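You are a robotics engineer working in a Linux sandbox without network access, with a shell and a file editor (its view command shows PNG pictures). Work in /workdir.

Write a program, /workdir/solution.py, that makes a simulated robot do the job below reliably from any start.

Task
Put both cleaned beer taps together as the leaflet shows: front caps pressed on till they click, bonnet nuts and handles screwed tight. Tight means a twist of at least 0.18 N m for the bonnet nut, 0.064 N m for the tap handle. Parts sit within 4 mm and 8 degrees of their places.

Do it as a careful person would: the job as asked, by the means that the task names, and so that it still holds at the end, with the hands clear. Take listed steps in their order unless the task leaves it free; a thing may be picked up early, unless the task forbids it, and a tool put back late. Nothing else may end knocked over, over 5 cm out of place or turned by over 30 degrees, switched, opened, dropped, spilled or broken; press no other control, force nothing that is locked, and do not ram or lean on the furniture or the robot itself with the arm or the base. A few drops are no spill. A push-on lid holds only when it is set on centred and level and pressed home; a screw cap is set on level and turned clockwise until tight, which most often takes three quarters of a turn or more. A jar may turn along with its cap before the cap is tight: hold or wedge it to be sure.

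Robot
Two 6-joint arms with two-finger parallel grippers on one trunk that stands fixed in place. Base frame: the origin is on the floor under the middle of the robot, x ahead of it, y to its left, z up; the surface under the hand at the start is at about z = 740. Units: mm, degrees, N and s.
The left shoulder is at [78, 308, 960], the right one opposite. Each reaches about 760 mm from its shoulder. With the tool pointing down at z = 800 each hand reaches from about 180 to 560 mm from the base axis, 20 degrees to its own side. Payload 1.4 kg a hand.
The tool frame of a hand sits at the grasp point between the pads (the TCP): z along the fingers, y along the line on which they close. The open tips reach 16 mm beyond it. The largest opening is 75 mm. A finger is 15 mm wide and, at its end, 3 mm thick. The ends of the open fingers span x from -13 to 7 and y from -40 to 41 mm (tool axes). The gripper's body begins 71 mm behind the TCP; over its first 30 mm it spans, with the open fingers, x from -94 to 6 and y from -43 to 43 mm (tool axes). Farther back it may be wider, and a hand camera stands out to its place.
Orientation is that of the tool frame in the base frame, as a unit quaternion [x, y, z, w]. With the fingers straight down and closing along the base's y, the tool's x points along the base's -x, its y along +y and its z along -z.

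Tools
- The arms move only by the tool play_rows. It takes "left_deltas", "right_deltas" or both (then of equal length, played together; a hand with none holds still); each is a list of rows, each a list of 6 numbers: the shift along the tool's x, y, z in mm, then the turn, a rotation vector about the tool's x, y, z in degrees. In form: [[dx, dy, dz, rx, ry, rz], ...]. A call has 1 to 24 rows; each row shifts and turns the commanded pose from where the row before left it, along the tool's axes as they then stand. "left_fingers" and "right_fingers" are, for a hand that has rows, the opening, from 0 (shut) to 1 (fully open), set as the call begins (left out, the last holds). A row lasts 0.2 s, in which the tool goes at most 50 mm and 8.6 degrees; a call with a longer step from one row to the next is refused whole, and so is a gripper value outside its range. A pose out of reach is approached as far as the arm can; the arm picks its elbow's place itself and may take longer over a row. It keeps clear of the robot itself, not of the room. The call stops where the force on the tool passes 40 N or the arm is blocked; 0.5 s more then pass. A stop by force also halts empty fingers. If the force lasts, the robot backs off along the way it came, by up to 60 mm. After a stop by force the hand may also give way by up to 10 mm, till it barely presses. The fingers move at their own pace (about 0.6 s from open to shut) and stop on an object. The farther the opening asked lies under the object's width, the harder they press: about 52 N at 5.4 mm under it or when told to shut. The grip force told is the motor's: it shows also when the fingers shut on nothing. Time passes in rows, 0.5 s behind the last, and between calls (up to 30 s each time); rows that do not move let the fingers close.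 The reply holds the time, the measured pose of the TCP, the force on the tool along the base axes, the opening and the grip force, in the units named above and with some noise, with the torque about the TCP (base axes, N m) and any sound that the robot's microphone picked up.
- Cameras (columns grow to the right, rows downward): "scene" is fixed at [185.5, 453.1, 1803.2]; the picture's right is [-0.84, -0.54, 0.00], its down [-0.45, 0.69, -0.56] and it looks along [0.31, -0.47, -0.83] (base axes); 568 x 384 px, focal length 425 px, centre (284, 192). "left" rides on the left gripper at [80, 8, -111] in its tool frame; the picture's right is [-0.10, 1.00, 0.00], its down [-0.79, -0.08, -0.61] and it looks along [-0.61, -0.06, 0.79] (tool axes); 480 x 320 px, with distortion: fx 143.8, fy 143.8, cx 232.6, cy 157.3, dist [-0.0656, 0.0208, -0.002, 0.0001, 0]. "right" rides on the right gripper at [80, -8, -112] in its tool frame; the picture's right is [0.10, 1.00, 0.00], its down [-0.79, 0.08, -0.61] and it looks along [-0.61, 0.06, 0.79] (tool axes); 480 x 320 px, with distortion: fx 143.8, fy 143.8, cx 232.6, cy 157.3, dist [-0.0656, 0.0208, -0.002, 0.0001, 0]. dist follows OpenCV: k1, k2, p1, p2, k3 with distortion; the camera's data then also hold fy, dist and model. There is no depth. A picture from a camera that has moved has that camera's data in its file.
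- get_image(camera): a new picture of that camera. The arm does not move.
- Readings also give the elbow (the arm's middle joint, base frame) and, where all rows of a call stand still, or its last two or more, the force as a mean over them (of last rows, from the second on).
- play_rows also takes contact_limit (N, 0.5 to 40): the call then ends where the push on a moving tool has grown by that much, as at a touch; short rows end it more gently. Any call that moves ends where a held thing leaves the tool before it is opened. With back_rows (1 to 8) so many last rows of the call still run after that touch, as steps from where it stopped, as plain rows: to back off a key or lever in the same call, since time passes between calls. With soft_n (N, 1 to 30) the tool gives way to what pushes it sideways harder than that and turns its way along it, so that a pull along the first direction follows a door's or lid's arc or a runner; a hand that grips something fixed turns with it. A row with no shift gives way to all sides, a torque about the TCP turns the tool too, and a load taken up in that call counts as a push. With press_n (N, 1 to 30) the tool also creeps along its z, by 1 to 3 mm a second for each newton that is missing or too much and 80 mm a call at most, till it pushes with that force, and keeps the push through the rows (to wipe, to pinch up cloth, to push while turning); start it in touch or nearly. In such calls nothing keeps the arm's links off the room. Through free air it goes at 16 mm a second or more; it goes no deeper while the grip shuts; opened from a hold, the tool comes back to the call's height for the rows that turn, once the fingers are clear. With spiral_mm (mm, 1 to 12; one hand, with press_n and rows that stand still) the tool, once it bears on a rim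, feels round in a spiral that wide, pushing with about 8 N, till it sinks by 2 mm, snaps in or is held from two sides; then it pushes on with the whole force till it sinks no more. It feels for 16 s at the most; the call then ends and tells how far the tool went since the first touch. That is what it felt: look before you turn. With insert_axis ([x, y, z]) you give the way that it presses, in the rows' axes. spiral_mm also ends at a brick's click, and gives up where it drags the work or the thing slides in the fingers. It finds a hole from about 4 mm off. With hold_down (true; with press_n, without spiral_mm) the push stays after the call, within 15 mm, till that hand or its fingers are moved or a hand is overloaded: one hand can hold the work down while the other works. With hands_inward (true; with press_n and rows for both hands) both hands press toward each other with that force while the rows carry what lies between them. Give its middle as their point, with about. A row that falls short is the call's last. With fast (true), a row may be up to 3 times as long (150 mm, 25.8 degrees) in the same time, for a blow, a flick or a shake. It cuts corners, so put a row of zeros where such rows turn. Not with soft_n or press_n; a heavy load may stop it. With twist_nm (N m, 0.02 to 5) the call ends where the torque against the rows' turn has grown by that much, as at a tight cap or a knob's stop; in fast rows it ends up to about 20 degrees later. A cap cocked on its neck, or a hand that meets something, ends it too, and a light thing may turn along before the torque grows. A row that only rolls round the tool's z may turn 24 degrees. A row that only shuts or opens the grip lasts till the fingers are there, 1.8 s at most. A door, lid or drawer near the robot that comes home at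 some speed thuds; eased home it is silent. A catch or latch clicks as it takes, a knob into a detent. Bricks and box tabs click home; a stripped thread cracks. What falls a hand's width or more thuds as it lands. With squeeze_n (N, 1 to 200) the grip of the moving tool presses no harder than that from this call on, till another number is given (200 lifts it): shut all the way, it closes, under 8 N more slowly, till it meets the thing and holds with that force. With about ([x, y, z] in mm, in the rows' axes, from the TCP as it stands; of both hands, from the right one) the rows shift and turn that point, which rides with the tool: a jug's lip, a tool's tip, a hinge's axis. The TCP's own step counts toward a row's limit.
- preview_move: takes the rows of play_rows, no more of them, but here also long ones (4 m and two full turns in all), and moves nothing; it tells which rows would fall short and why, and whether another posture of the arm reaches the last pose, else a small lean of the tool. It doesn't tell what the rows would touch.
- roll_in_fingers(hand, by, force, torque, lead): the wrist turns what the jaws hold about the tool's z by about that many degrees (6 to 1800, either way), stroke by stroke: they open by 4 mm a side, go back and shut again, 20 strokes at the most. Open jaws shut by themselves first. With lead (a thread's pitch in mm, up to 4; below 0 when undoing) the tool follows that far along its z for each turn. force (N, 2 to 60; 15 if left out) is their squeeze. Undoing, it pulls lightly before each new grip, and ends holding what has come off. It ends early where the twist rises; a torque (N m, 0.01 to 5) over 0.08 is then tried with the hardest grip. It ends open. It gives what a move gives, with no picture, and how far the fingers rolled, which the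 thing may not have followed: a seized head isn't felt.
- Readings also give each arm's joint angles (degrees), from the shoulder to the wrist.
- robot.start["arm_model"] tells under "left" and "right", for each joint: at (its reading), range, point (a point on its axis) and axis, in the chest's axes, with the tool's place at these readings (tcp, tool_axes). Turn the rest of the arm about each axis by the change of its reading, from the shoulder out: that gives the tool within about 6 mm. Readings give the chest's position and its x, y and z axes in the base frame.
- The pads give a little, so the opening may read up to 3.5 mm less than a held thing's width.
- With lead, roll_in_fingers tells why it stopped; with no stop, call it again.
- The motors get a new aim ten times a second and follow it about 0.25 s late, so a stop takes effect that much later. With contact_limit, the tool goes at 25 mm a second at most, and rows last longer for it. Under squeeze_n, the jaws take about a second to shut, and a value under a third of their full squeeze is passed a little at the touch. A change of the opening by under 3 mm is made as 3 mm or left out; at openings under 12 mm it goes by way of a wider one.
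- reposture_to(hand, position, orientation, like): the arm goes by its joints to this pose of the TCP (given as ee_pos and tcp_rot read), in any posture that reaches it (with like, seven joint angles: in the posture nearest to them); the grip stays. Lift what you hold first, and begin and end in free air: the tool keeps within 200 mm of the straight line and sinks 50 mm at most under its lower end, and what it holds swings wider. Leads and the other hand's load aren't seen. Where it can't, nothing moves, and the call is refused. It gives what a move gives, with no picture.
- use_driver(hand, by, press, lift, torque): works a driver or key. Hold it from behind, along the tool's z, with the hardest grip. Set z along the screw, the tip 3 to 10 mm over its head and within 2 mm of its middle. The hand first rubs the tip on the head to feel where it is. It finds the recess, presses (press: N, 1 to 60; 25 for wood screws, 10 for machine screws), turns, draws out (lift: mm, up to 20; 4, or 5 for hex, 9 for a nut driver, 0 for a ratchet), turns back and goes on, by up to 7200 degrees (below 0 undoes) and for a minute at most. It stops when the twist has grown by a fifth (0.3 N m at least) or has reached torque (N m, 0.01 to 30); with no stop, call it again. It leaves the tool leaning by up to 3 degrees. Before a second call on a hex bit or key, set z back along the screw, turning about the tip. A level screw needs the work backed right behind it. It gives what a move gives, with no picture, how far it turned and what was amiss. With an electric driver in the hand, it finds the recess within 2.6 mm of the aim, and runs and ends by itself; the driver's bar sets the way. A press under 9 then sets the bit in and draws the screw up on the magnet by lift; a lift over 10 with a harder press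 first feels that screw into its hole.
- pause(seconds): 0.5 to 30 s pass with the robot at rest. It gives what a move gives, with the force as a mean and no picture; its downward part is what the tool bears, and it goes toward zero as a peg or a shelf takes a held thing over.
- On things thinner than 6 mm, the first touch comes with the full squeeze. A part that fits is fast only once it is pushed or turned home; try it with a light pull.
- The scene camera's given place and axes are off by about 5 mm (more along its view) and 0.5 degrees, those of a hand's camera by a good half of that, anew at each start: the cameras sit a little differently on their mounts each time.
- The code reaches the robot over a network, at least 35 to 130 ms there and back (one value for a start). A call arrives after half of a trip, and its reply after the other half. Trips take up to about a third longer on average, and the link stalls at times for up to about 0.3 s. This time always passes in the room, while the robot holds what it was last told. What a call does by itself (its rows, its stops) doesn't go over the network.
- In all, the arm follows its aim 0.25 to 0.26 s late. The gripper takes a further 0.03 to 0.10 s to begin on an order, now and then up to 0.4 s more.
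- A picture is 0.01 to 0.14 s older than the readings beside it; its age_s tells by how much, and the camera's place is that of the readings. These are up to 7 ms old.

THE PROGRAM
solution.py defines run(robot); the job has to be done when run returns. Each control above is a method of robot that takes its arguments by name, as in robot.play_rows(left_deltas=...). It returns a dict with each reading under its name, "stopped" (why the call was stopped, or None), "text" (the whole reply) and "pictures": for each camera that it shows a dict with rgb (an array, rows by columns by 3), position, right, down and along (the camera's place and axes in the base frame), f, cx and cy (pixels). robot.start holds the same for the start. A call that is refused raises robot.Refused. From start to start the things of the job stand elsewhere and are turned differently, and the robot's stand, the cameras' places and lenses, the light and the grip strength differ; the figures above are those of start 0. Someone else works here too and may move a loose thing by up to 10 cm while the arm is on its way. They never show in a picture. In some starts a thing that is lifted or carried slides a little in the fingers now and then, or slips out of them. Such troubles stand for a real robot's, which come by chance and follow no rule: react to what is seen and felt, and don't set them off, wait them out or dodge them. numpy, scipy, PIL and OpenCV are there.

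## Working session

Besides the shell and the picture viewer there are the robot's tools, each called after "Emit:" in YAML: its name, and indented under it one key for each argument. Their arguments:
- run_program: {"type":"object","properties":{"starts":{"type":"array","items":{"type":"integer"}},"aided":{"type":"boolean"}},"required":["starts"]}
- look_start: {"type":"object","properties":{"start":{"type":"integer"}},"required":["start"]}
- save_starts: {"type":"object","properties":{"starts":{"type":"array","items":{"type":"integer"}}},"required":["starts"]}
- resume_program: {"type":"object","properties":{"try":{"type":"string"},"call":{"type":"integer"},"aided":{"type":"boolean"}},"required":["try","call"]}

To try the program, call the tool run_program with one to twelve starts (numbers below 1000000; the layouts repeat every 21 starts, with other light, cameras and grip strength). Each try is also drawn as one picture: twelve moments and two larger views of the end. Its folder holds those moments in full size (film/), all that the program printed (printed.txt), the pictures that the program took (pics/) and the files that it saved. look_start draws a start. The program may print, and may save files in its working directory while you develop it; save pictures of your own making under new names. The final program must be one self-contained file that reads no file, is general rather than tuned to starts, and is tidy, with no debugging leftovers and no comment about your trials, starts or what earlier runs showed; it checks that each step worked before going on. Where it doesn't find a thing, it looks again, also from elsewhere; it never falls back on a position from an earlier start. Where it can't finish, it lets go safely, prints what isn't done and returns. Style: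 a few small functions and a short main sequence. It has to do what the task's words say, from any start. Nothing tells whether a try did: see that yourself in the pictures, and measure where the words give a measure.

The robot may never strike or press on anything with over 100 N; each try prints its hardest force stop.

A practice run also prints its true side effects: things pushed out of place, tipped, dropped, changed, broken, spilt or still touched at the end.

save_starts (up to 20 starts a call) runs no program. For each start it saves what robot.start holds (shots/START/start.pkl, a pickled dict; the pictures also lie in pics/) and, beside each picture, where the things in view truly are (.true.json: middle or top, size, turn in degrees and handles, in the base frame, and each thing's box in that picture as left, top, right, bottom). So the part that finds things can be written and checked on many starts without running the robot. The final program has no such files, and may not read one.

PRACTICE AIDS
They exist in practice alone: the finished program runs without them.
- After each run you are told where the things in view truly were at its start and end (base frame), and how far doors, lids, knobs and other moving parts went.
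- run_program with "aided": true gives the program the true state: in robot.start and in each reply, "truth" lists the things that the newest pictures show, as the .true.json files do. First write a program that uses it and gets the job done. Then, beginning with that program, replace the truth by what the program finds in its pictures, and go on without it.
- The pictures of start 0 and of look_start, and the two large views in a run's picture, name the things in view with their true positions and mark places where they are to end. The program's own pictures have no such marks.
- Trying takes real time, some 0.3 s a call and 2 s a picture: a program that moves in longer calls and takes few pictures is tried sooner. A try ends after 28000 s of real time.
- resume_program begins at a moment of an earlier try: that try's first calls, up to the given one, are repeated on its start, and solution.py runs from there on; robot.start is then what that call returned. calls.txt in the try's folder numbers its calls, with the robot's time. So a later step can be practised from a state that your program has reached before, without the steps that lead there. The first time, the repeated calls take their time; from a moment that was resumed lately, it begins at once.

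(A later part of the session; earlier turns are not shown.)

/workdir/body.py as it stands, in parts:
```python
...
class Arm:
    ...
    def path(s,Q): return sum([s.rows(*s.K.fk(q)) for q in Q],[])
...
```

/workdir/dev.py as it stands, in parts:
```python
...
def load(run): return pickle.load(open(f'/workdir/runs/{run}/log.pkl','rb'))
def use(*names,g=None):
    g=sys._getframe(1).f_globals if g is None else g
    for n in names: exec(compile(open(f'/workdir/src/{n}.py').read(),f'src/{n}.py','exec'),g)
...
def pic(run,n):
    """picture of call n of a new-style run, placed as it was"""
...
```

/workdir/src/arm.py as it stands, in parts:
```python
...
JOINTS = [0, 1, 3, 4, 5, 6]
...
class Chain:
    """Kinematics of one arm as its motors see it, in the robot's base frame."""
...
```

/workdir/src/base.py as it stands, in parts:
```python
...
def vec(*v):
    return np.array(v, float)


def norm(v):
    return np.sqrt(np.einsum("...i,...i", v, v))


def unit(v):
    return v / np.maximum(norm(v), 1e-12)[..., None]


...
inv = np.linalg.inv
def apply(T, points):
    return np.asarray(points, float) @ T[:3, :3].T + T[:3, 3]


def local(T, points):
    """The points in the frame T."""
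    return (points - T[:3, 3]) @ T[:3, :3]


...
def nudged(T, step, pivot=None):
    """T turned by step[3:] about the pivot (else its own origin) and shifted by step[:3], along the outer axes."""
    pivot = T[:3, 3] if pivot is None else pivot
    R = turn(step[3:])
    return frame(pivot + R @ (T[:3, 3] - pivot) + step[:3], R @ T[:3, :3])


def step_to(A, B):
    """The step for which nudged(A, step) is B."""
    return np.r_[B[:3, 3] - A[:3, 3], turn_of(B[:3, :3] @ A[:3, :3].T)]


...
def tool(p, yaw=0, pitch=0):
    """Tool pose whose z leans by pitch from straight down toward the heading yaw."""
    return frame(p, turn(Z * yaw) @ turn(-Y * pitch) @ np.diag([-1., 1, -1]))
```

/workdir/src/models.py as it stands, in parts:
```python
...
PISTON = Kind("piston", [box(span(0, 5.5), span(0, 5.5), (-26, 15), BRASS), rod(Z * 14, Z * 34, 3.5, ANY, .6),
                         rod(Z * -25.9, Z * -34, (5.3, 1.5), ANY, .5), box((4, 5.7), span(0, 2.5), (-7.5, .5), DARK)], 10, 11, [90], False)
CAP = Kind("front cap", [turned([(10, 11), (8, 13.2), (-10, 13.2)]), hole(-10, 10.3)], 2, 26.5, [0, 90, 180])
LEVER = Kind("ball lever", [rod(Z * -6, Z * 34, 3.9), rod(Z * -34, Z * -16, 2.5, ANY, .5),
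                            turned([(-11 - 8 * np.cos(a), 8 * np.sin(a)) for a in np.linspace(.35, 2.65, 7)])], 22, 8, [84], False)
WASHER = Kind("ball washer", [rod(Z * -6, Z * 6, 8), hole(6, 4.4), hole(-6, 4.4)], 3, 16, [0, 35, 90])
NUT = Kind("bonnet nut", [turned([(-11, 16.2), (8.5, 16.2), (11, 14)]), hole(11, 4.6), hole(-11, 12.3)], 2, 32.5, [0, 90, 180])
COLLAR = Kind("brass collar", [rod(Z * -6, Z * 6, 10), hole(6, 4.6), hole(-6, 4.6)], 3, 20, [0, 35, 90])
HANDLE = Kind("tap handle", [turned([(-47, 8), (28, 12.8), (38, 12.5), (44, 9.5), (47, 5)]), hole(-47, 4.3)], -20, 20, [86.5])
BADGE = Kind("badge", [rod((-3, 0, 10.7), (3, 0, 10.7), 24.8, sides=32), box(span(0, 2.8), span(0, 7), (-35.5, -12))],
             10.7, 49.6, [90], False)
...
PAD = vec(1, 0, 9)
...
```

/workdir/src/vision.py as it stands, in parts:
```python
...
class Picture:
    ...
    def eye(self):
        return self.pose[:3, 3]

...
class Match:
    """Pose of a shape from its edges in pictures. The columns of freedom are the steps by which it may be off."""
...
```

```bash
cd /workdir; cat > t54.py <<'E'
"""true in-hand drift of held parts, per fetch"""
from dev import *
use('base','vision','models','arm','move','find')
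import re
KINDS = {'valve piston': PISTON, 'front cap': CAP, 'ball lever': LEVER, 'ball washer': WASHER, 'bonnet nut': NUT, 'brass collar': COLLAR, 'tap handle': HANDLE, 'beer badge': BADGE, 'water badge': BADGE}
K={k.name:k for k in KINDS.values()}
def f(v,n=0): return '['+' '.join(f'{x:.{n}f}' for x in v)+']'
for run in sys.argv[1:]:
    D=load(run);O=D['O'];last=None;out=[];cnt=0
    for n,name,kw,r in D['log']:
        if 'pic' not in r: continue
        side,cam,tl,w,sup,parts=r['pic'];at=[(K[a],T) for a,T,x in parts if x]
        if len(at)!=1 or abs(w-at[0][0].width)>3.5: last=None;continue
        k,T=at[0];t=[t for t in r.get('truth',[]) if KINDS.get(t['name']) is k]
        if not t: continue
        t=min(t,key=lambda t:norm(t['centre']-O-T[:3,3]))
        c=local(tl,t['centre']-O)
        if last is None: G=inv(tl)@T;last=1;cnt=0;out.append(f'{n} {side[0]} {k.name.split()[-1]}')
        cnt+=1
        if cnt>4: continue
        P=tl@G;tilt=np.degrees(np.arccos(P[2,2]))
        if k is PISTON: tilt=abs(tilt-90)
        d=t['centre']-O-P[:3,3]
        out[-1]+=f' | {f(d)} {t.get("tilt",0)-tilt:.0f}'
    print(run,*out,sep='\n')
E
export OMP_NUM_THREADS=1 OPENBLAS_NUM_THREADS=1; python3 t54.py 029_start101 029_start84 029_start89 029_start94; python3 -c "
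from dev import *
D=load('029_start101')
print([l[3]['truth'] for l in D['log'] if l[0]==2395][0][:40])" | cut -c1-1500
```

```text
029_start101
43 l piston | [1 0 0] 5 | [-0 -0 -0] 0 | [0 -0 0] 0 | [-0 -0 0] 0
135 l cap | [1 0 -1] 1 | [0 -0 -1] 1 | [0 -0 -1] 1 | [0 -0 -1] 1
198 l lever | [0 -0 0] -0 | [-0 -0 1] -0 | [-1 0 1] -1 | [0 -0 1] -1
537 r washer | [-1 -1 0] -1 | [-1 0 -0] -1 | [-2 0 1] -2
572 l nut | [2 -1 -1] -1
635 r nut | [0 1 -1] -1 | [0 0 -1] -0 | [1 0 -0] -1 | [1 -0 -1] -0
789 r collar | [-0 -1 -0] -1 | [-0 0 -0] -2 | [-0 0 -0] -2 | [-0 1 -1] -2
851 l handle | [-1 -1 -1] -2 | [-1 1 -0] 2 | [-1 1 -1] 3 | [-1 -0 -1] 2
1027 r piston | [1 -1 -0] -0 | [0 -1 -1] -1 | [1 -1 -1] -0 | [0 -0 -1] -0
1095 r cap | [-1 0 0] -1 | [-1 0 -1] -1 | [-1 0 -1] -1 | [-2 -0 -0] -1
1130 r lever | [1 -0 0] 0 | [1 1 -0] -1 | [2 -0 1] -1 | [1 0 -0] -1
1939 r washer | [2 2 -0] -1 | [1 0 0] 0 | [1 0 -1] 0 | [0 0 0] -0
1994 r nut | [2 0 -1] -2 | [1 1 -1] -4 | [1 1 -1] -3 | [1 1 -1] -4
2156 r collar | [-0 -1 -0] -0 | [-1 -0 0] 0 | [-1 0 -1] 0 | [-0 -1 -0] -0
2185 r handle | [-1 0 -0] -1 | [-1 0 -0] 1 | [-1 0 -1] 1 | [-1 1 -1] 1
2377 l badge | [-1 0 0] -1 | [-0 0 0] 2 | [1 0 0] 2 | [1 1 0] 1
2407 r badge | [-0 -1 1] -2 | [0 -0 -0] 1 | [0 -1 0] 2 | [0 -0 -0] 1
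029_start84
44 l piston | [1 1 -0] 2 | [1 0 -1] -1 | [0 0 -0] -1 | [-0 1 -1] -0
101 l cap | [-0 1 -0] -3 | [-0 0 -1] -3 | [0 0 -1] -3 | [-0 -0 -1] -3
186 l lever | [0 -0 0] -0 | [-0 -1 1] -0 | [-0 -1 0] -0 | [-0 -1 0] -1
1231 r washer | [-1 -1 -1] -1 | [-0 0 0] -0 | [-1 0 -0] 0 | [-1 0 -0] 0
1269 l nut | [1 -0 -1] -1 | [0 -1 -1] -2 | [1 -1 -0] -1 | [0 -1 -0] -1
1443 r collar | [-1 0 -0] -1 | [-2 -0 1] 0 | [-1 -0 1] 0 | [-2 -1 0] 0
1471 l handle | [-3 -1 1] -2 | [-4 1 0] 2 | [-4 1 1] 2 | [-4 2 1] 2
1695 r piston | [1 -1 -1] 4 | [1 0 -0] 1 | [1 -0 -1] 1 | [1 -0 -0] 0
2125 r cap | [-0 -0 -0] -2 | [-1 -1 -1] -2 | [-1 -1 -1] -2
2152 r lever | [1 1 -1] 0 | [2 -0 -0] -1 | [1 0 0] 0 | [1 0 0] 0
029_start89
44 l piston | [1 -0 -0] 5 | [-0 -0 -0] -1 | [-1 -0 -1] -0 | [-0 1 0] -1
109 l cap | [0 -1 -1] -3 | [0 -1 -1] -4 | [0 -1 -1] -3 | [1 -1 -1] -3
140 l lever | [1 -0 -1] -1 | [1 -0 -1] 1 | [1 -1 -1] -0 | [1 -1 -1] 0
029_start94
41 l piston | [1 -1 -1] 1 | [-1 -0 -1] -1 | [-1 -1 -1] -0
87 l cap | [1 -1 -0] -2 | [0 -0 -1] -2 | [0 0 -1] -2 | [-0 -0 -1] -2
143 l lever | [1 -0 -0] -1 | [1 -1 0] 0 | [1 -1 0] -2
175 l washer | [-1 0 -0] -1 | [-1 -0 0] -0 | [-1 0 0] 0 | [-1 -0 0] 0
212 l nut | [2 -1 -1] -1 | [1 -2 -1] -2 | [2 -2 -1] -1 | [1 -2 -1] -2
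363 r collar | [-3 -1 1] -1 | [-4 -3 1] -2 | [-3 -3 0] -2 | [-3 -3 1] -2
402 l handle | [-1 -1 -1] -1 | [0 -1 1] 1 | [1 -1 1] 1 | [1 -1 1] 1
[{'name': 'valve piston', 'centre': [550.0, -92.0, 839.0], 'size': [11.0, 68.0, 11.0], 'yaw': -90.0, 'tilt': 0, 'foot_top_z': [834.0, 845.0]}, {'name': 'ball lever', 'centre': [555.0, -92.0, 870.0], 'size': [16.0, 16.0, 68.0], 'yaw': -96.0, 'tilt': 0, 'foot_top_z': [836.0, 904.0]}, {'name': 'brass collar', 'centre': [555.0, -209.0, 886.0], 'size': [20.0, 20.0, 12.0], 'yaw': -148.0, 'tilt': 0, 'foot_top_z': [880.0, 892.0]}, {'name': 'beer badge', 'centre': [611.0, -38.0, 888.0], 'size': [50.0, 6.0, 71.0], 'yaw': -91.0, 'tilt': 3, 'foot_top_z': [852.0, 923.0]}, {'name': 'valve piston', 'centre': [551.0, -209.0, 839.0], 'size': [11.0, 68.0, 11.0], 'yaw': -90.0, 'tilt': 0, 'foot_top_z': [834.0, 845.0]}, {'name': 'ball lever', 'centre': [555.0, -209.0, 870.0], 'size': [16.0, 16.0, 68.0], 'yaw': -90.0, 'tilt': 0, 'foot_top_z': [836.0, 904.0]}, {'name': 'brass collar', 'centre': [555.0, -92.0, 886.0], 'size': [20.0, 20.0, 12.0], 'yaw': 3.0, 'tilt': 0, 'foot_top_z': [880.0, 892.0]}, {'name': 'water badge', 'centre': [567.0, -490.0, 787.0], 'size': [50.0, 6.0, 71.0], 'yaw': -90.0, 'tilt': 0, 'foot_top_z': [752.0, 823.0]}, {'name': 'front cap', 'centre': [523.0, -92.0, 840.0], 'size': [27.0, 27.0, 20.0], 'yaw': -90.0, 'tilt': 90, 'foot_top_z': [823.0, 857.0]}, {'name': 'bonnet nut', 'centre': [555.0, -92.0, 869.0], 'size': [33.0, 33.0, 22.0], 'yaw': -22.0, 'tilt': 0, 'foot_top_z': [858.0, 880.0]}, {'name': 'tap handle', 'centre': [555.0, -92.0, 940.0], 'size': [26.0, 26.0, 94.0], 'yaw'
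```

```bash
cd /workdir; cat layouts.py geo.py | head -50; python3 layouts.py | cut -c1-330
```

```text
import json,glob,os
def layout(L):
    seen={}
    for d in glob.glob('/workdir/shots/*'):
        if int(d.split('/')[-1])%21!=L: continue
        for f in glob.glob(d+'/pics/*.true.json'):
            for t in json.load(open(f))['things']:
                k=[k for k in seen if k[0]==t['name'] and max(abs(a-b) for a,b in zip(k[1],t['centre']))<4]
                if not k: seen[(t['name'],tuple(t['centre']))]=t
    return [t for k,t in sorted(seen.items(),key=lambda kv:(kv[0][0],-kv[0][1][1]))]
if __name__=='__main__':
  for L in range(20):
    T=layout(L)
    lv=[t for t in T if t['name']=='ball lever'][0]['centre']
    o=(lv[0]-495,lv[1]-260)
    out={}
    for t in T:
        n=t['name'].split()[-1]
        if n in('badge','lever'): continue
        c=t['centre']
        if n=='piston' and t['yaw']==-90: continue
        out.setdefault(n,[]).append('%d,%d,%d'%(c[0]-o[0],c[1]-o[1],c[2])+(' y%d'%t['yaw'] if n in('cap','handle','piston') else '')+(' t%d'%t['tilt'] if t['tilt'] and not(n=='cap' and t['tilt']==90) else ''))
    print(L,o,'; '.join(k+' '+' | '.join(v) for k,v in out.items()))
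import numpy as np, cv2, pickle, json, glob
from scipy.spatial.transform import Rotation as Rot
from layouts import layout
OFF={}
def off(s):
    L=s%21
    if L not in OFF:
        lv=[t for t in layout(L) if t['name']=='ball lever'][0]['centre']
        OFF[L]=np.array([lv[0]-495,lv[1]-260,0.])
    return OFF[L]
class Cam:
    def __init__(s,p):
        s.p=np.array(p['position'],float); R=np.array([p['right'],p['down'],p['along']],float).T
        s.R=Rot.from_matrix(R).as_matrix()
        s.f,s.cx,s.cy=p['f'],p['cx'],p['cy']; s.dist=np.array(p.get('dist',np.zeros(5)),float); s.rgb=p.get('rgb')
    def proj(s,P):
        c=(np.asarray(P,float)-s.p)@s.R
        x,y=c[...,0]/c[...,2],c[...,1]/c[...,2]
        k1,k2,p1,p2,k3=s.dist; r2=x*x+y*y; g=1+r2*(k1+r2*(k2+r2*k3))
        return np.stack([s.cx+s.f*(x*g+2*p1*x*y+p2*(r2+2*x*x)),s.cy+s.f*(y*g+p1*(r2+2*y*y)+2*p2*x*y)],-1)
def start(s): return pickle.load(open(f'/workdir/shots/{s}/start.pkl','rb'))
def ortho(cam,P):
    uv=cam.proj(P).astype(np.float32)
    return cv2.remap(cam.rgb,uv[...,0],uv[...,1],cv2.INTER_CUBIC)
0 (0.0, 0.0) washer 457,198,756 | 478,-24,746; nut 520,188,761 | 499,-456,761; collar 399,56,746 | 415,-527,746; cap 446,134,763 y-105 | 478,-395,763 y-74; handle 567,260,797 y-90 | 583,-319,761 y31 t86
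1 (-50.0, 150.0) washer 557,314,746 | 432,-454,756; nut 521,150,761 | 496,-409,761; collar 466,-65,746 | 538,-228,749 t24; cap 429,152,763 y-81 | 408,-376,763 y-84; handle 556,235,761 y-19 t87 | 567,-340,797 y-90
2 (-50.0, 50.0) washer 508,-106,746 | 548,-588,746; nut 504,176,761 | 487,-414,761; collar 563,350,746 | 662,-540,746; cap 447,165,763 y-98 | 412,-426,763 y-101; handle 567,243,761 y96 t87 | 567,-340,797 y-90
3 (-50.0, 100.0) washer 589,-14,752 | 466,-162,746; nut 460,143,761 | 515,-391,761; collar 671,233,746 | 382,-379,756; cap 470,212,763 y-85 | 427,-426,763 y-60; handle 549,215,761 y-97 t87 | 567,-340,797 y-90
4 (-50.0, 150.0) washer 395,202,756; nut 431,151,761 | 526,-468,761; collar 694,-72,746 | 663,-379,746; cap 432,200,768 y-90 | 403,-432,760 y11 t180; handle 486,183,761 y-91 t87 | 548,-377,761 y87 t87
5 (-50.0, 50.0) washer 468,1,746 | 578,-526,746 t180; nut 493,149,761 | 501,-388,761; collar 429,-84,746 | 328,-408,746; cap 423,175,763 y-111 | 481,-440,763 y-106; handle 567,260,797 y-90 | 567,-340,797 y-90
6 (0.0, 100.0) washer 518,322,746 | 435,-206,746; nut 480,148,761 | 472,-455,761; collar 369,119,746 | 620,-390,746; cap 407,230,764 y-87 | 427,-358,763 y92; handle 580,203,761 y104 t86 | 567,-369,761 y48 t87; piston 425,-339,767 y-88
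7 (0.0, 0.0) washer 325,-545,746; nut 483,176,761 | 478,-446,761; collar 448,-26,746 | 447,-158,746; cap 422,154,764 y66 | 489,-382,763 y-103; handle 578,250,761 y113 t87 | 578,-367,761 y-104 t87
8 (-50.0, 100.0) washer 481,-141,746; nut 488,189,761 | 473,-449,761; collar 474,339,746 | 654,-382,746; cap 501,139,763 y-120 | 460,-356,763 y76; handle 537,236,761 y-93 t87 | 557,-374,761 y33 t87; piston 425,-339,767 y-87
9 (-50.0, 0.0) washer 509,-42,746 | 602,-292,748 t90; nut 471,148,761 | 492,-420,761; collar 493,-6,746 | 639,-390,746 t180; cap 476,203,763 y-102 | 416,-441,763 y-88; handle 587,234,761 y69 t86 | 567,-340,797 y-90
10 (0.0, 100.0) washer 495,-24,746 | 421,-537,746; nut 489,169,761 | 477,-412,761; collar 386,-129,746 | 512,-238,746; cap 431,142,763 y-70 | 418,-436,763 y-68; handle 581,226,761 y-1 t86 | 567,-340,797 y-90
11 (-50.0, 50.0) washer 465,-524,746; nut 501,159,761 | 495,-427,761; collar 449,-19,746 | 334,-372,746; cap 428,147,763 y-112 | 428,-424,763 y-108; handle 578,231,761 y-105 t87 | 550,-322,761 y126 t87
12 (-50.0, 50.0) washer 479,-224,746; nut 503,174,761 | 486,-449,761; collar 724,198,746 | 329,-232,746; cap 437,169,763 y-80 | 534,-389,763 y-102; handle 552,269,761 y-126 t87 | 567,-340,797 y-90
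13 (-50.0, 100.0) washer 338,79,746 | 606,-332,756; nut 454,151,761 | 434,-456,761; collar 489,-96,746 | 510,-571,746; cap 519,146,763 y-97 | 531,-409,763 y-69; handle 568,224,761 y28 t87 | 567,-340,797 y-90
14 (-50.0, 50.0) washer 463,-46,746 | 482,-217,746; nut 523,151,761 | 497,-449,761; collar 482,369,746 | 458,-177,746; cap 464,165,763 y-118 | 408,-413,763 y-92; handle 571,230,761 y-164 t87 | 567,-340,797 y-90
15 (0.0, 100.0) washer 501,-248,746 | 316,-411,746; nut 504,148,761 | 482,-420,761; collar 426,4,746 | 618,-491,751 t41; cap 482,213,763 y-80 | 413,-433,763 y-75; handle 590,234,761 y-65 t86 | 562,-378,761 y-62 t87
16 (-50.0, 50.0) washer 509,-172,746; nut 507,130,761 | 439,-454,761; collar 419,-7,746 | 563,-497,756; cap 425,170,763 y-82 | 458,-391,763 y-91; handle 550,250,761 y100 t87 | 564,-383,761 y142 t87
17 (0.0, -50.0) washer 523,152,756 | 450,-538,746; nut 495,201,761 | 497,-400,761; collar 475,-41,746 | 441,-167,746; cap 431,166,763 y-96 | 477,-454,763 y-74; handle 567,260,797 y-90 | 567,-340,797 y-90
18 (-50.0, 150.0) washer 338,152,746 | 362,-35,746; nut 505,197,761 | 515,-398,761; collar 647,114,746 | 474,-205,746; cap 408,230,760 y-164 t180 | 426,-433,763 y-75; handle 567,260,797 y-90 | 567,-340,797 y-90; piston 425,260,767 y-91
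19 (-50.0, 100.0) washer 357,-48,746 | 527,-88,748 t90; nut 505,188,761 | 492,-449,761; collar 477,47,746 | 367,-213,746; cap 443,149,763 y-91 | 443,-399,768 y-83 t91; handle 567,260,797 y-90 | 589,-371,761 y-109 t87; piston 425,259,767 y-69
```

```bash
cd /workdir; ls runs | tr '\n' ' '; grep -l -i "left the tool" runs/*/printed.txt runs/*/dev.txt 2>/dev/null; cat > t55.py <<'E'
from dev import *
use('base','vision','models','arm','move','find')
KINDS = {'valve piston': PISTON, 'front cap': CAP, 'ball lever': LEVER, 'ball washer': WASHER, 'bonnet nut': NUT, 'brass collar': COLLAR, 'tap handle': HANDLE, 'beer badge': BADGE, 'water badge': BADGE}
def f(v,n=0): return '['+' '.join(f'{x:.{n}f}' for x in v)+']'
import os
for run in sorted(os.listdir('runs')):
    if not 11<=int(run[:3])<=26 or not os.path.exists(f'runs/{run}/log.pkl'): continue
    try: D=load(run)
    except Exception as e: continue
    N=[n for n in D.get('notes',[]) if n[1]=='pic']
    O=[n[2] for n in D.get('notes',[]) if n[1]!='pic' and isinstance(n[2],np.ndarray) and n[2].shape==(3,)]
    if not N or not O: continue
    O=O[0];out=[];last=None;n0=0
    for n in N:
        try: r=D['log'][n[0]-1][2]
        except: continue
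        if len(n)<7: continue
        tl,w=n[5],n[6]
        c=[(t,local(tl,t['centre']-O)) for t in r.get('truth',[]) if t['name'] in KINDS and abs(w-KINDS[t['name']].width)<3.5]
        c=[x for x in c if norm(x[1]-PAD)<35]
        if not c: last=None;continue
        t,p=c[0]
        if last is not None and norm(p-last)>3.5: out.append(f'{n[0]} {t["name"].split()[-1]} {f(p-last)} at{f(t["centre"]-O)}')
        last=p
    if out: print(run,*out[:8],sep='; ')
E
export OMP_NUM_THREADS=1 OPENBLAS_NUM_THREADS=1; timeout 500 python3 t55.py
```

```text
002_start1 003_start10 005_start17 005_start3 006_start3 007_start17 007_start3 008_start10 008_start17 008_start3 008_start9 009_start0 009_start13 009_start2 009_start4 010_start0 010_start1 010_start17 011_start0 011_start1 012_start0 012_start1 012_start10 013_start1 014_start10 015_start1 016_start1 017_start1 018_start1 019_start1 020_start1 021_start1 022_start1 023_start1 024_start1 025_start1 026_start1 027_start45 027_start46 027_start49 027_start50 027_start51 027_start53 027_start54 027_start57 027_start58 027_start61 028_start64 028_start66 028_start67 028_start69 028_start70 028_start71 028_start72 028_start75 028_start78 028_start79 028_start81 028_start82 029_start101 029_start84 029_start89 029_start94 runs/018_start1/printed.txt
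runs/029_start101/printed.txt
runs/029_start101/dev.txt
```

```bash
cd /workdir; cat > t56.py <<'E'
"""watch: firm vs slid with and without simulated slides"""
from dev import *
use('base','vision','models','arm','move','find')
KINDS = {'valve piston': PISTON, 'front cap': CAP, 'ball lever': LEVER, 'ball washer': WASHER, 'bonnet nut': NUT, 'brass collar': COLLAR, 'tap handle': HANDLE, 'beer badge': BADGE, 'water badge': BADGE}
K={k.name:k for k in KINDS.values()}
def f(v,n=0): return '['+' '.join(f'{x:.{n}f}' for x in v)+']'
def held(runs,upto=3):
  for run in runs:
    D=load(run);O=D['O'];last=None
    for n,name,kw,r in D['log']:
        if 'pic' not in r: continue
        side,cam,tl,w,sup,parts=r['pic'];at=[(K[a],T) for a,T,x in parts if x]
        if len(at)!=1 or abs(w-at[0][0].width)>3.5: last=None;continue
        k,T=at[0];t=[t for t in r.get('truth',[]) if KINDS.get(t['name']) is k]
        if not t: continue
        t=min(t,key=lambda t:norm(t['centre']-O-T[:3,3]))
        if last is None: G=inv(tl)@T;G[1,3]=0 if k is not BADGE else G[1,3];last=1;cnt=0
        cnt+=1
        if cnt<=upto: yield run,n,cnt,k,G,t['centre']-O
def both(p,k,G,a=((.7,.5,.7),(.7,.7,.7)),b=((4,.5,4),(1,7,1))):
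    pose,R=p.tool@G,p.tool[:3,:3];ray=unit(pose[:3,3]-p.eye);across=(np.eye(3)-np.outer(ray,ray))@R
    return [Match([p],k.shape,pose,block_diag(across*s,R*t),apply(p.tool,PAD)) for s,t in (a,b)]
R29=['029_start101','029_start84','029_start89','029_start94']
if __name__=='__main__':
  rows={}
  for run,n,cnt,k,G,c in held(R29):
    if cnt==1: continue
    p=pic(run,n);o=f'{run[9:]} {n} '
    for s in ((0,0,0,0,0,0),(3,0,3,0,0,0),(0,0,0,0,8,0),(3,0,3,0,-8,0)):
        m,sl=both(p,k,nudged(G,-vec(*s),PAD));e=step_to(G,inv(p.tool)@sl.pose)
        o+=f'| {m.support:.2f} {sl.support:.2f} {sl.score-m.score:3.0f} {f(e[[0,2,4]])}'
    rows.setdefault(k.name,[]).append(o)
  for k,v in rows.items(): print(k,*v,sep='\n')
E
export OMP_NUM_THREADS=1 OPENBLAS_NUM_THREADS=1; time python3 t56.py
```

```text
piston
101 47 | 0.43 0.53   3 [-0 -0 3]| 0.21 0.57   9 [0 -1 3]| 0.26 0.50   6 [-0 -0 3]| 0.36 0.31  -3 [-1 -1 13]
101 50 | 0.55 0.59   2 [-1 -1 0]| 0.21 0.58   8 [-0 -1 0]| 0.30 0.60   8 [-1 -1 0]| 0.33 0.58   5 [-0 -2 0]
101 1030 | 0.47 0.45  -0 [-0 -0 1]| 0.18 0.47   8 [0 -0 1]| 0.25 0.48   5 [-0 -0 1]| 0.36 0.38  -1 [-4 -2 16]
101 1033 | 0.44 0.46   1 [0 0 0]| 0.26 0.43   6 [0 -0 0]| 0.18 0.48   7 [0 0 0]| 0.37 0.38   2 [-4 -3 11]
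84 48 | 0.39 0.41   2 [0 0 1]| 0.24 0.48   4 [-1 -0 11]| 0.22 0.41   5 [0 0 1]| 0.27 0.50   4 [-1 -1 11]
84 51 | 0.36 0.38   1 [-0 0 2]| 0.25 0.46   1 [-1 -0 10]| 0.15 0.39   6 [-0 0 2]| 0.34 0.48   4 [-1 -1 11]
84 1698 | 0.39 0.38  -1 [0 0 -1]| 0.38 0.33   1 [-7 -7 -5]| 0.18 0.40   4 [-8 -6 -5]| 0.38 0.36   1 [-0 -1 11]
84 1701 | 0.38 0.55  -1 [-1 -0 10]| 0.34 0.49   2 [-1 -0 10]| 0.25 0.36   4 [0 0 -0]| 0.43 0.47   3 [-0 -1 10]
89 48 | 0.40 0.35  -1 [-0 -0 1]| 0.24 0.39   4 [-0 -1 1]| 0.21 0.38   4 [-0 -0 0]| 0.35 0.36  -0 [2 2 16]
89 51 | 0.40 0.40  -0 [-0 -0 0]| 0.20 0.38   4 [-0 -1 0]| 0.18 0.37   6 [-1 -0 -0]| 0.40 0.35  -2 [2 2 15]
94 45 | 0.34 0.36  -0 [0 0 1]| 0.20 0.35   4 [1 -0 1]| 0.21 0.36   4 [0 0 0]| 0.31 0.34   3 [3 2 16]
94 48 | 0.33 0.37   1 [0 0 3]| 0.21 0.37   5 [1 -0 1]| 0.18 0.38   5 [0 0 0]| 0.34 0.40   3 [3 2 16]
front cap
101 139 | 0.71 0.72  -2 [1 0 2]| 0.43 0.72  34 [1 -0 2]| 0.60 0.71   7 [1 0 1]| 0.38 0.72  36 [2 -0 6]
101 142 | 0.72 0.72  -3 [1 0 2]| 0.47 0.73  34 [1 -0 2]| 0.61 0.72   8 [1 0 2]| 0.40 0.72  35 [2 -0 5]
101 1098 | 0.56 0.62   6 [1 1 6]| 0.47 0.63  20 [1 0 6]| 0.52 0.62  11 [1 1 6]| 0.44 0.65  28 [1 0 7]
101 1101 | 0.55 0.59   4 [1 1 7]| 0.48 0.55  16 [-0 -2 -5]| 0.52 0.58   7 [1 1 5]| 0.41 0.62  27 [1 0 8]
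84 105 | 0.44 0.50   4 [-1 -0 -4]| 0.32 0.47  14 [0 -1 -4]| 0.45 0.47   5 [-1 -0 -4]| 0.35 0.50  19 [0 -2 -4]
84 108 | 0.47 0.49   1 [-1 -0 -3]| 0.32 0.48  18 [-0 -1 -4]| 0.48 0.53   7 [0 -0 -13]| 0.36 0.53  24 [0 -2 -3]
84 2129 | 0.51 0.55   1 [1 1 8]| 0.30 0.49  20 [0 -1 -3]| 0.49 0.51   3 [-0 -0 -3]| 0.26 0.51  23 [1 -0 6]
84 2132 | 0.51 0.54   2 [0 -0 -2]| 0.38 0.52  14 [1 -1 -1]| 0.51 0.52   4 [-0 -0 -3]| 0.32 0.51  21 [1 -1 -2]
89 112 | 0.57 0.56  -0 [0 0 1]| 0.24 0.58  31 [1 -0 1]| 0.49 0.56  11 [0 0 0]| 0.27 0.57  27 [1 -1 1]
89 115 | 0.48 0.48   1 [0 0 1]| 0.28 0.47  20 [0 -1 -1]| 0.46 0.49   7 [-0 -0 -1]| 0.30 0.49  22 [1 -1 -1]
94 90 | 0.51 0.52   2 [-0 -0 -2]| 0.40 0.53  16 [0 -1 -2]| 0.52 0.52   5 [-0 -0 -3]| 0.28 0.54  28 [1 -1 -3]
94 93 | 0.47 0.52   3 [-1 -0 -4]| 0.36 0.53  16 [-0 -1 -5]| 0.53 0.52   3 [-1 -1 -6]| 0.36 0.50  18 [1 -0 7]
ball lever
101 201 | 0.74 0.75  -2 [-1 3 -7]| 0.47 0.74  21 [-0 0 -4]| 0.74 0.74  -1 [-1 3 -8]| 0.49 0.72  19 [0 -1 -3]
101 204 | 0.64 0.61  -1 [-1 -0 -0]| 0.55 0.66   7 [-0 -1 -0]| 0.64 0.66   1 [-2 1 -3]| 0.52 0.64   9 [2 -4 7]
101 1133 | 0.61 0.61   1 [-0 -0 0]| 0.52 0.58  12 [0 -1 -2]| 0.54 0.59   4 [-0 -0 0]| 0.50 0.58   4 [0 -2 -1]
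101 1136 | 0.51 0.53   1 [-2 0 -3]| 0.47 0.54   6 [-1 -1 -4]| 0.55 0.48  -2 [-2 2 -8]| 0.48 0.49  -4 [-0 -1 -2]
84 189 | 0.48 0.42  -6 [-1 1 -4]| 0.34 0.50  11 [1 -1 -0]| 0.41 0.43   3 [-3 4 -13]| 0.40 0.30  -6 [-5 -7 8]
84 192 | 0.49 0.58   2 [-3 3 -10]| 0.40 0.53   1 [-1 1 -9]| 0.53 0.57  -0 [-2 2 -9]| 0.39 0.44  -1 [-1 -2 -2]
84 2155 | 0.55 0.56   1 [1 -0 1]| 0.34 0.57  21 [1 -1 2]| 0.55 0.54   5 [0 1 -3]| 0.44 0.57  12 [2 -2 1]
84 2158 | 0.54 0.50  -4 [-2 1 -5]| 0.30 0.53  12 [-1 -1 -5]| 0.56 0.54  -2 [-3 3 -12]| 0.40 0.52   2 [-0 -2 -2]
89 143 | 0.47 0.53   3 [0 1 -3]| 0.24 0.49  14 [0 -0 -3]| 0.44 0.53   8 [0 1 -4]| 0.41 0.46   5 [1 -1 -3]
89 146 | 0.48 0.50   1 [-2 2 -6]| 0.38 0.55   6 [-1 0 -8]| 0.52 0.55  -2 [-2 4 -13]| 0.40 0.44   5 [1 -5 10]
94 146 | 0.62 0.66   0 [-1 1 -4]| 0.44 0.64  13 [-0 0 -5]| 0.62 0.65   4 [-1 2 -7]| 0.51 0.64   6 [0 0 -7]
94 149 | 0.69 0.67  -3 [-1 1 -4]| 0.62 0.71   2 [-1 1 -9]| 0.67 0.70   4 [-2 3 -10]| 0.60 0.65   1 [-0 -3 3]
ball washer
101 540 | 0.55 0.55   3 [-1 -1 2]| 0.56 0.53   5 [-0 -1 2]| 0.47 0.54   2 [-1 -1 2]| 0.48 0.55  10 [0 -2 3]
101 543 | 0.56 0.58   3 [-0 -1 3]| 0.58 0.57   9 [-0 -1 3]| 0.40 0.58   7 [-1 -1 2]| 0.51 0.57  11 [0 -2 4]
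101 1943 | 0.60 0.63   2 [-0 -1 5]| 0.19 0.65  21 [-0 -1 7]| 0.39 0.59   9 [-0 -0 3]| 0.61 0.63  12 [0 -2 7]
101 1946 | 0.53 0.62   4 [-0 -1 8]| 0.46 0.64  17 [-0 -1 7]| 0.32 0.61  10 [-0 -1 6]| 0.63 0.63  10 [0 -2 7]
84 1235 | 0.58 0.60   2 [-1 -0 -3]| 0.24 0.58  14 [0 -1 -3]| 0.50 0.59   5 [-1 0 -3]| 0.44 0.54   9 [1 -1 0]
84 1238 | 0.56 0.61   2 [-1 -0 -2]| 0.28 0.54  13 [0 -1 -2]| 0.47 0.56   5 [-1 -0 -3]| 0.45 0.55   8 [0 -2 -1]
94 179 | 0.48 0.46   1 [-1 -0 1]| 0.19 0.41   7 [0 -1 3]| 0.47 0.50   2 [-1 -0 -0]| 0.19 0.50   9 [2 -1 14]
94 182 | 0.55 0.48  -2 [-0 -1 3]| 0.53 0.50  10 [0 -1 3]| 0.41 0.47   2 [-0 -1 2]| 0.42 0.47  13 [0 -2 4]
bonnet nut
101 639 | 0.65 0.65   1 [0 0 -0]| 0.23 0.62  34 [1 -1 -0]| 0.44 0.61  19 [0 0 -0]| 0.40 0.59  28 [1 -1 0]
101 642 | 0.60 0.60   0 [0 0 -0]| 0.23 0.60  32 [1 -1 -0]| 0.38 0.60  22 [0 0 -0]| 0.42 0.61  27 [1 -1 -0]
101 1998 | 0.56 0.72  15 [2 1 10]| 0.54 0.72  29 [2 1 10]| 0.37 0.71  28 [2 1 9]| 0.06 0.66  40 [2 1 12]
101 2001 | 0.53 0.57   6 [0 0 2]| 0.22 0.55  29 [1 -0 3]| 0.32 0.63  21 [0 -0 1]| 0.09 0.62  35 [2 0 10]
84 1273 | 0.38 0.59  16 [2 1 11]| 0.22 0.58  30 [2 1 10]| 0.34 0.42   7 [-0 -0 -3]| 0.17 0.57  42 [2 1 11]
84 1276 | 0.41 0.58  14 [2 1 10]| 0.24 0.57  27 [2 1 10]| 0.33 0.44  12 [-0 -0 -2]| 0.20 0.54  35 [2 0 11]
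94 216 | 0.56 0.56   1 [-0 -0 -0]| 0.30 0.57  26 [0 -1 0]| 0.35 0.56  21 [-0 -0 -0]| 0.32 0.39  21 [2 0 12]
94 219 | 0.50 0.51   1 [-0 -0 -0]| 0.30 0.50  21 [0 -1 0]| 0.34 0.51  16 [-0 -0 -0]| 0.28 0.36   7 [0 -1 5]
brass collar
101 793 | 0.55 0.60   4 [-0 -1 4]| 0.51 0.62  16 [0 -1 5]| 0.37 0.61  13 [-0 -1 4]| 0.56 0.62  15 [1 -2 5]
101 796 | 0.52 0.58   2 [-0 -1 8]| 0.13 0.61  21 [0 -1 6]| 0.31 0.59  11 [-0 -1 5]| 0.56 0.57  11 [0 -2 8]
101 2160 | 0.59 0.64   4 [-0 -0 5]| 0.13 0.64  20 [0 -1 5]| 0.42 0.63   5 [-0 -0 4]| 0.62 0.66  15 [1 -1 6]
101 2163 | 0.56 0.59   2 [-0 -0 5]| 0.15 0.60  17 [0 -1 5]| 0.37 0.58   6 [-0 -0 5]| 0.54 0.61  13 [1 -1 6]
84 1446 | 0.64 0.66   3 [-1 -0 -2]| 0.63 0.64  10 [-0 -1 -2]| 0.56 0.64   4 [-1 -0 -3]| 0.43 0.55   5 [3 -0 13]
84 1449 | 0.64 0.69   5 [-1 -0 -3]| 0.65 0.70  13 [-0 -1 -2]| 0.57 0.69   9 [-1 -0 -3]| 0.45 0.60   6 [3 -0 15]
94 367 | 0.53 0.51   2 [-1 -1 2]| 0.53 0.53  10 [-0 -1 3]| 0.27 0.53  12 [-1 -1 2]| 0.46 0.55  14 [0 -2 3]
94 370 | 0.51 0.47  -0 [-1 -1 2]| 0.49 0.53  10 [-0 -1 2]| 0.31 0.47   6 [-1 -1 2]| 0.31 0.51  12 [0 -2 3]
tap handle
101 854 | 0.81 0.81   2 [0 1 1]| 0.61 0.81  11 [0 1 1]| 0.79 0.81   2 [1 -0 -3]| 0.64 0.81   8 [-0 1 4]
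101 857 | 0.77 0.78   0 [0 0 -0]| 0.64 0.78   7 [0 0 1]| 0.78 0.77   0 [1 -1 -4]| 0.64 0.76   6 [-0 1 4]
101 2188 | 0.77 0.77   0 [-0 0 1]| 0.62 0.79  10 [-1 0 2]| 0.77 0.77   4 [1 -0 -2]| 0.64 0.74   8 [-1 1 6]
101 2191 | 0.72 0.71  -0 [-0 0 0]| 0.57 0.73   7 [-1 1 3]| 0.72 0.73   4 [1 -0 -3]| 0.60 0.72   6 [-2 1 6]
84 1475 | 0.62 0.64   3 [-0 -0 1]| 0.52 0.64   8 [-0 -0 0]| 0.63 0.65   3 [1 -1 -4]| 0.53 0.62   5 [-2 1 6]
84 1478 | 0.61 0.63   3 [-1 -0 1]| 0.52 0.63  13 [-1 -0 1]| 0.59 0.64   5 [1 -1 -4]| 0.46 0.61   7 [-2 0 5]
94 407 | 0.62 0.61  -0 [0 -0 1]| 0.56 0.66  13 [1 -1 2]| 0.25 0.58  27 [-1 -0 -0]| 0.15 0.62  39 [1 -1 2]
94 410 | 0.64 0.62  -1 [0 0 1]| 0.61 0.60   8 [-1 -2 -2]| 0.34 0.64  27 [-1 -0 -2]| 0.27 0.64  33 [1 -1 1]
badge
101 2381 | 0.74 0.73   6 [-0 0 -2]| 0.45 0.72  45 [0 -0 -5]| 0.68 0.73  10 [-0 0 -3]| 0.46 0.66  33 [1 -3 11]
101 2384 | 0.74 0.73   5 [-0 0 -1]| 0.48 0.71  42 [0 -1 -3]| 0.69 0.74   9 [-0 0 -2]| 0.50 0.66  27 [1 -2 10]
101 2410 | 0.70 0.71   5 [-0 0 -1]| 0.40 0.69  49 [0 -1 -3]| 0.61 0.71  18 [-0 0 -1]| 0.43 0.68  47 [0 -1 -3]
101 2413 | 0.66 0.68   4 [-1 0 -2]| 0.38 0.66  48 [0 -1 -3]| 0.57 0.67  18 [-1 0 -2]| 0.42 0.63  31 [1 -2 1]
real	0m12.582s
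user	0m12.153s
sys	0m0.184s
```

```bash
cd /workdir; python3 - <<'E'
from dev import *
use('base','vision','models','arm')
D=load('029_start101');s=D['start']
for n in('left','right'):
    c=Chain(s,n);print(c.limits,c.at);print(c.points,c.axes,c.tcp)
print(s['arm_model']['left']['range'])
E
ls runs/029_start84/film; python3 -c "
import cv2
a=cv2.imread('/workdir/runs/029_start84/film.png');print(a.shape)"
```

```text
[[-148.  -88.    2.  -88.    2. -118.]
 [ 173.  118.  175.   88.  178.  118.]] [ 0.09  3.99 93.65 82.03 90.67 -0.62]
[[  60.12  299.98  918.9 ]
 [  80.12  299.87  959.8 ]
 [  98.52  299.86 1223.2 ]
 [ 349.32  299.36 1250.1 ]
 [ 389.22  299.34 1176.3 ]
 [ 349.92  299.86 1140.8 ]] [[ 0.    0.   -1.  ]
 [ 0.    1.    0.  ]
 [ 0.    1.    0.  ]
 [ 0.    1.    0.  ]
 [ 1.   -0.    0.01]
 [-0.01 -0.01  1.  ]] [[  -1.      0.01    0.01  306.72]
 [   0.01    1.      0.01  301.88]
 [  -0.01    0.01   -1.   1009.5 ]
 [   0.      0.      0.      1.  ]]
[[-148.  -88.    2.  -88.    2. -118.]
 [ 173.  118.  175.   88.  178.  118.]] [-50.29   4.17  93.09  82.39  90.13 -49.62]
[[  59.88 -300.02  918.9 ]
 [  72.67 -315.43  959.8 ]
 [  84.97 -330.13 1223.1 ]
 [ 244.99 -523.   1251.7 ]
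 [ 270.48 -553.81 1177.9 ]
 [ 245.39 -523.6  1142.4 ]] [[ 0.    0.    1.  ]
 [ 0.77  0.64  0.  ]
 [ 0.77  0.64  0.  ]
 [ 0.77  0.64  0.  ]
 [-0.64  0.77 -0.01]
 [ 0.   -0.01 -1.  ]] [[  -1.      0.01    0.    201.59]
 [   0.01    1.     -0.01 -523.88]
 [  -0.     -0.01   -1.   1011.3 ]
 [   0.      0.      0.      1.  ]]
[[-148.0, 173.0], [-88.0, 118.0], [0.0, 0.0], [2.0, 175.0], [-88.0, 88.0], [2.0, 178.0], [-118.0, 118.0]]
00_0s.png
01_85s.png
02_225s.png
03_436s.png
04_818s.png
05_1121s.png
06_1701s.png
07_2321s.png
08_2853s.png
09_3333s.png
10_4095s.png
11_4552s.png
(1000, 1280, 3)
```

View /workdir/runs/029_start84/film.png

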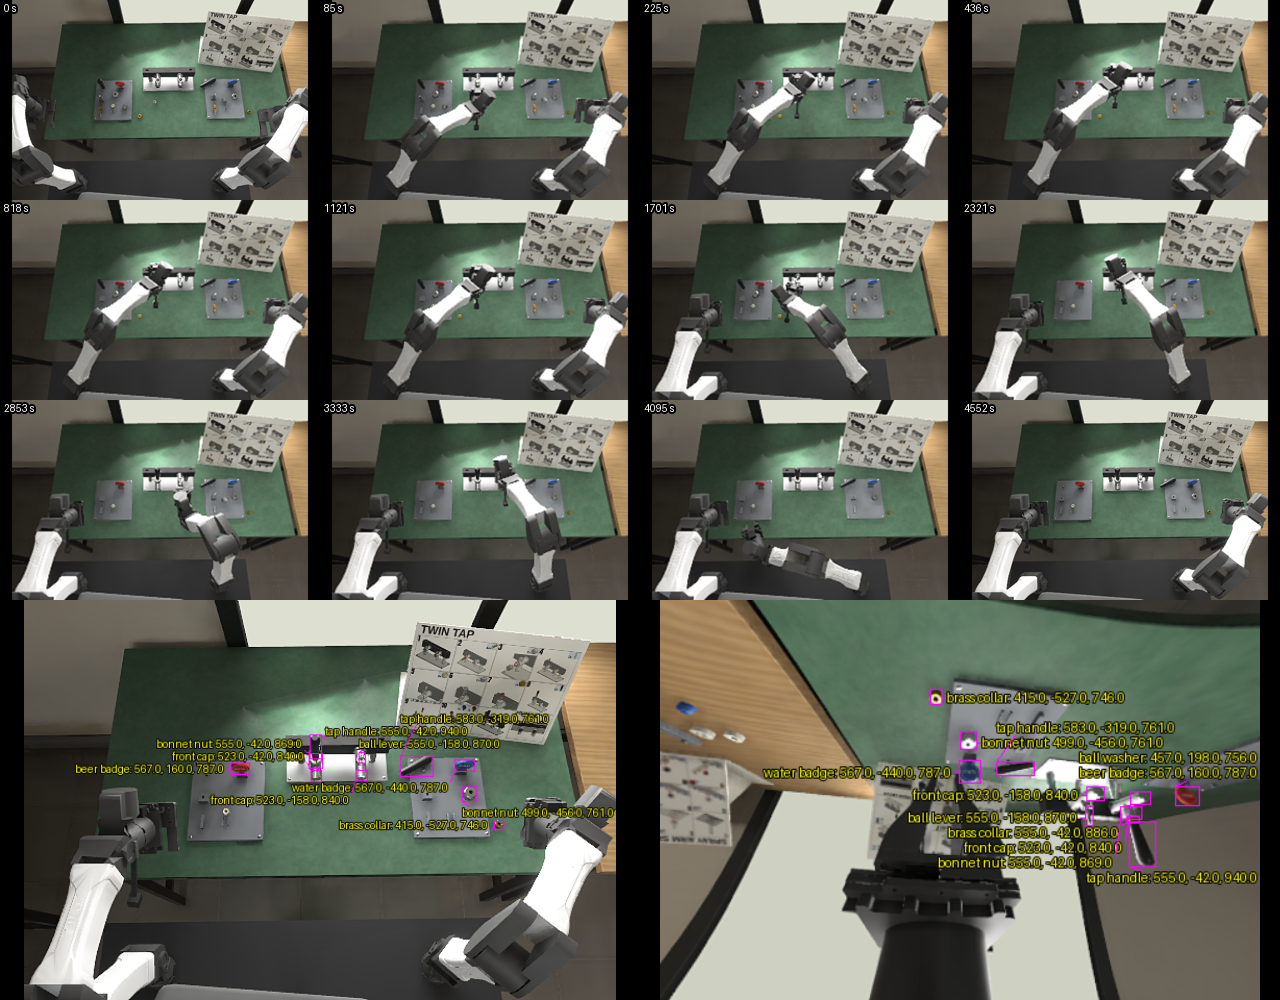

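```bash
cd /workdir; cat > t57.py <<'E'
from dev import *
use('base','vision','models','arm','move','find')
D=load('029_start84');O=D['O']
for n,name,kw,r in D['log']:
    if 2818<=n<=2868:
        if 'pic' in r: print(n,'pic',r['pic'][0],apply(r['pic'][2],PAD),r['pic'][4].round(2))
        elif n<2830 or n%4==0 or n in(2841,2842,2843): print(n,name,len(kw.get('right_deltas',[])),r['right_ee_pos']-O,np.array(r['right_joint angles'])[JOINTS],r['right_elbow']-O,r['right_ft_force'],r['right_gripper_width'], r['left_ee_pos']-O if n<2824 else '')
E
python3 t57.py
```

```text
2818 pic left [-27.89 275.77  47.51] 0.65
2819 play_rows 0 [-229.  -406.   227.9] [-43.3  -1.2 110.6  45.6  69.7 -37.3] [-484.1 -210.   484. ] [0.1, -0.3, 0.3] 74.9 [-65.2 292.3  54. ]
2820 pic left [-60.91 295.5   44.31] 0.64
2821 play_rows 1 [-228.9 -405.9  227.9] [-43.3  -1.2 110.5  45.6  69.7 -37.3] [-484.1 -210.   484. ] [-0.1, 0.3, -0.5] 30.4 [-65.1 292.5  54. ]
2822 play_rows 0 [-228.9 -406.   228. ] [-43.3  -1.2 110.5  45.6  69.7 -37.3] [-484.1 -210.   484. ] [-1.3, -0.6, 0.0] 30.4 [-226.9  399.7  226.2]
2823 play_rows 24 [-102.8  122.7  190.5] [ 44.5  30.   83.8  30.1 111.5  22.6] [-386.8  -93.   449.1] [-1.8, -1.6, -0.4] 30.4 [-226.9  399.7  226.1]
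2824 play_rows 19 [-183.3  296.   130.9] [ 64.1  48.1  71.4  19.7 121.1  35.6] [-401.    -4.9  396. ] [-3.4, -5.9, 0.6] 30.4 
2825 pic right [-174.95  291.89  118.17] 0.67
2826 play_rows 16 [-195.5  306.2  129.4] [ 65.7  49.3  69.1  21.7 121.4  36.6] [-404.     1.   391.9] [-3.0, -6.0, 0.0] 30.4 
2827 play_rows 3 [-190.6  306.2  127.9] [ 65.8  49.4  70.7  18.4 123.6  36.4] [-405.     1.   392.1] [1.4, 3.0, 0.9] 30.4 
2828 play_rows 3 [-189.7  305.5  128.6] [ 65.8  49.4  70.7  18.3 124.   36.3] [-405.     1.   392.1] [-0.3, 2.5, 1.0] 30.4 
2829 play_rows 3 [-189.6  305.6  128.5] [ 65.8  49.4  70.7  18.3 124.   36.3] [-405.     1.   392.1] [0.1, 2.9, 1.7] 30.4 
2832 play_rows 5 [-189.6  305.7  128.5] [ 65.8  49.4  70.8  18.2 124.   36.3] [-405.     1.   392.1] [0.6, 2.8, 1.4] 30.4 
2836 play_rows 5 [-189.5  305.7  128.3] [ 65.8  49.4  70.8  18.1 124.   36.3] [-405.     1.   392.1] [0.8, 2.2, 0.4] 30.4 
2839 pic right [-181.34  301.18  114.94] 0.65
2840 reposture_to 0 [-189.2  305.7  128.6] [ 65.8  49.3  70.8  18.  124.   36.3] [-405.     1.   392.1] [-0.4, -0.8, -0.3] 30.4 
2841 play_rows 17 [-189.   305.8  128. ] [ 65.8  49.4  70.8  18.  124.   36.4] [-405.     1.   392.1] [-1.6, -1.2, 0.0] 30.4 
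2842 play_rows 4 [-211.7  295.4  122.4] [ 69.3  47.9  75.5  17.5 131.9  39.2] [-419.     1.9  396.9] [-1.2, 0.3, -3.3] 30.4 
2843 play_rows 3 [-217.6  292.5  121.2] [ 70.9  47.8  77.4  15.8 136.4  40.4] [-424.     4.3  397.1] [0.5, 0.4, -2.2] 30.4 
2844 play_rows 3 [-217.3  294.   127. ] [ 71.4  47.5  78.   14.  138.4  40.1] [-426.1    3.1  398.9] [-0.8, 0.9, -2.0] 30.4 
2848 play_rows 5 [-222.4  291.8  125.1] [ 72.3  46.7  81.   10.7 140.2  39.6] [-429.9    2.   401. ] [0.3, -0.5, -2.1] 30.4 
2852 play_rows 5 [-224.5  287.5  129. ] [ 72.4  43.9  86.9   3.8 139.8  36.5] [-433.    -6.   409.8] [0.2, -1.0, -2.9] 30.4 
2854 pic right [-216.64  287.56  118.19] 0.66
2856 play_rows 5 [-222.4  275.1  134.8] [ 67.2  35.3  99.1  -5.  122.5  36.6] [-427.8  -40.8  435.8] [-0.6, -0.6, -2.4] 30.4 
2860 play_rows 5 [-232.9  260.5  134.1] [ 64.9  29.7 114.6 -24.  112.4  32.6] [-431.   -63.8  449. ] [0.7, 1.7, -1.5] 30.4 
2864 play_rows 5 [-236.3  261.6  133.3] [ 65.   29.7 116.1 -26.9 111.5  32. ] [-431.  -63.  449.] [1.2, 2.2, -2.0] 30.4 
2868 reposture_to 0 [-236.   257.   131.5] [ 65.2  29.4 116.1 -25.4 113.   32.6] [-432.   -63.9  449.9] [-0.1, 0.1, -2.3] 0.0 
```

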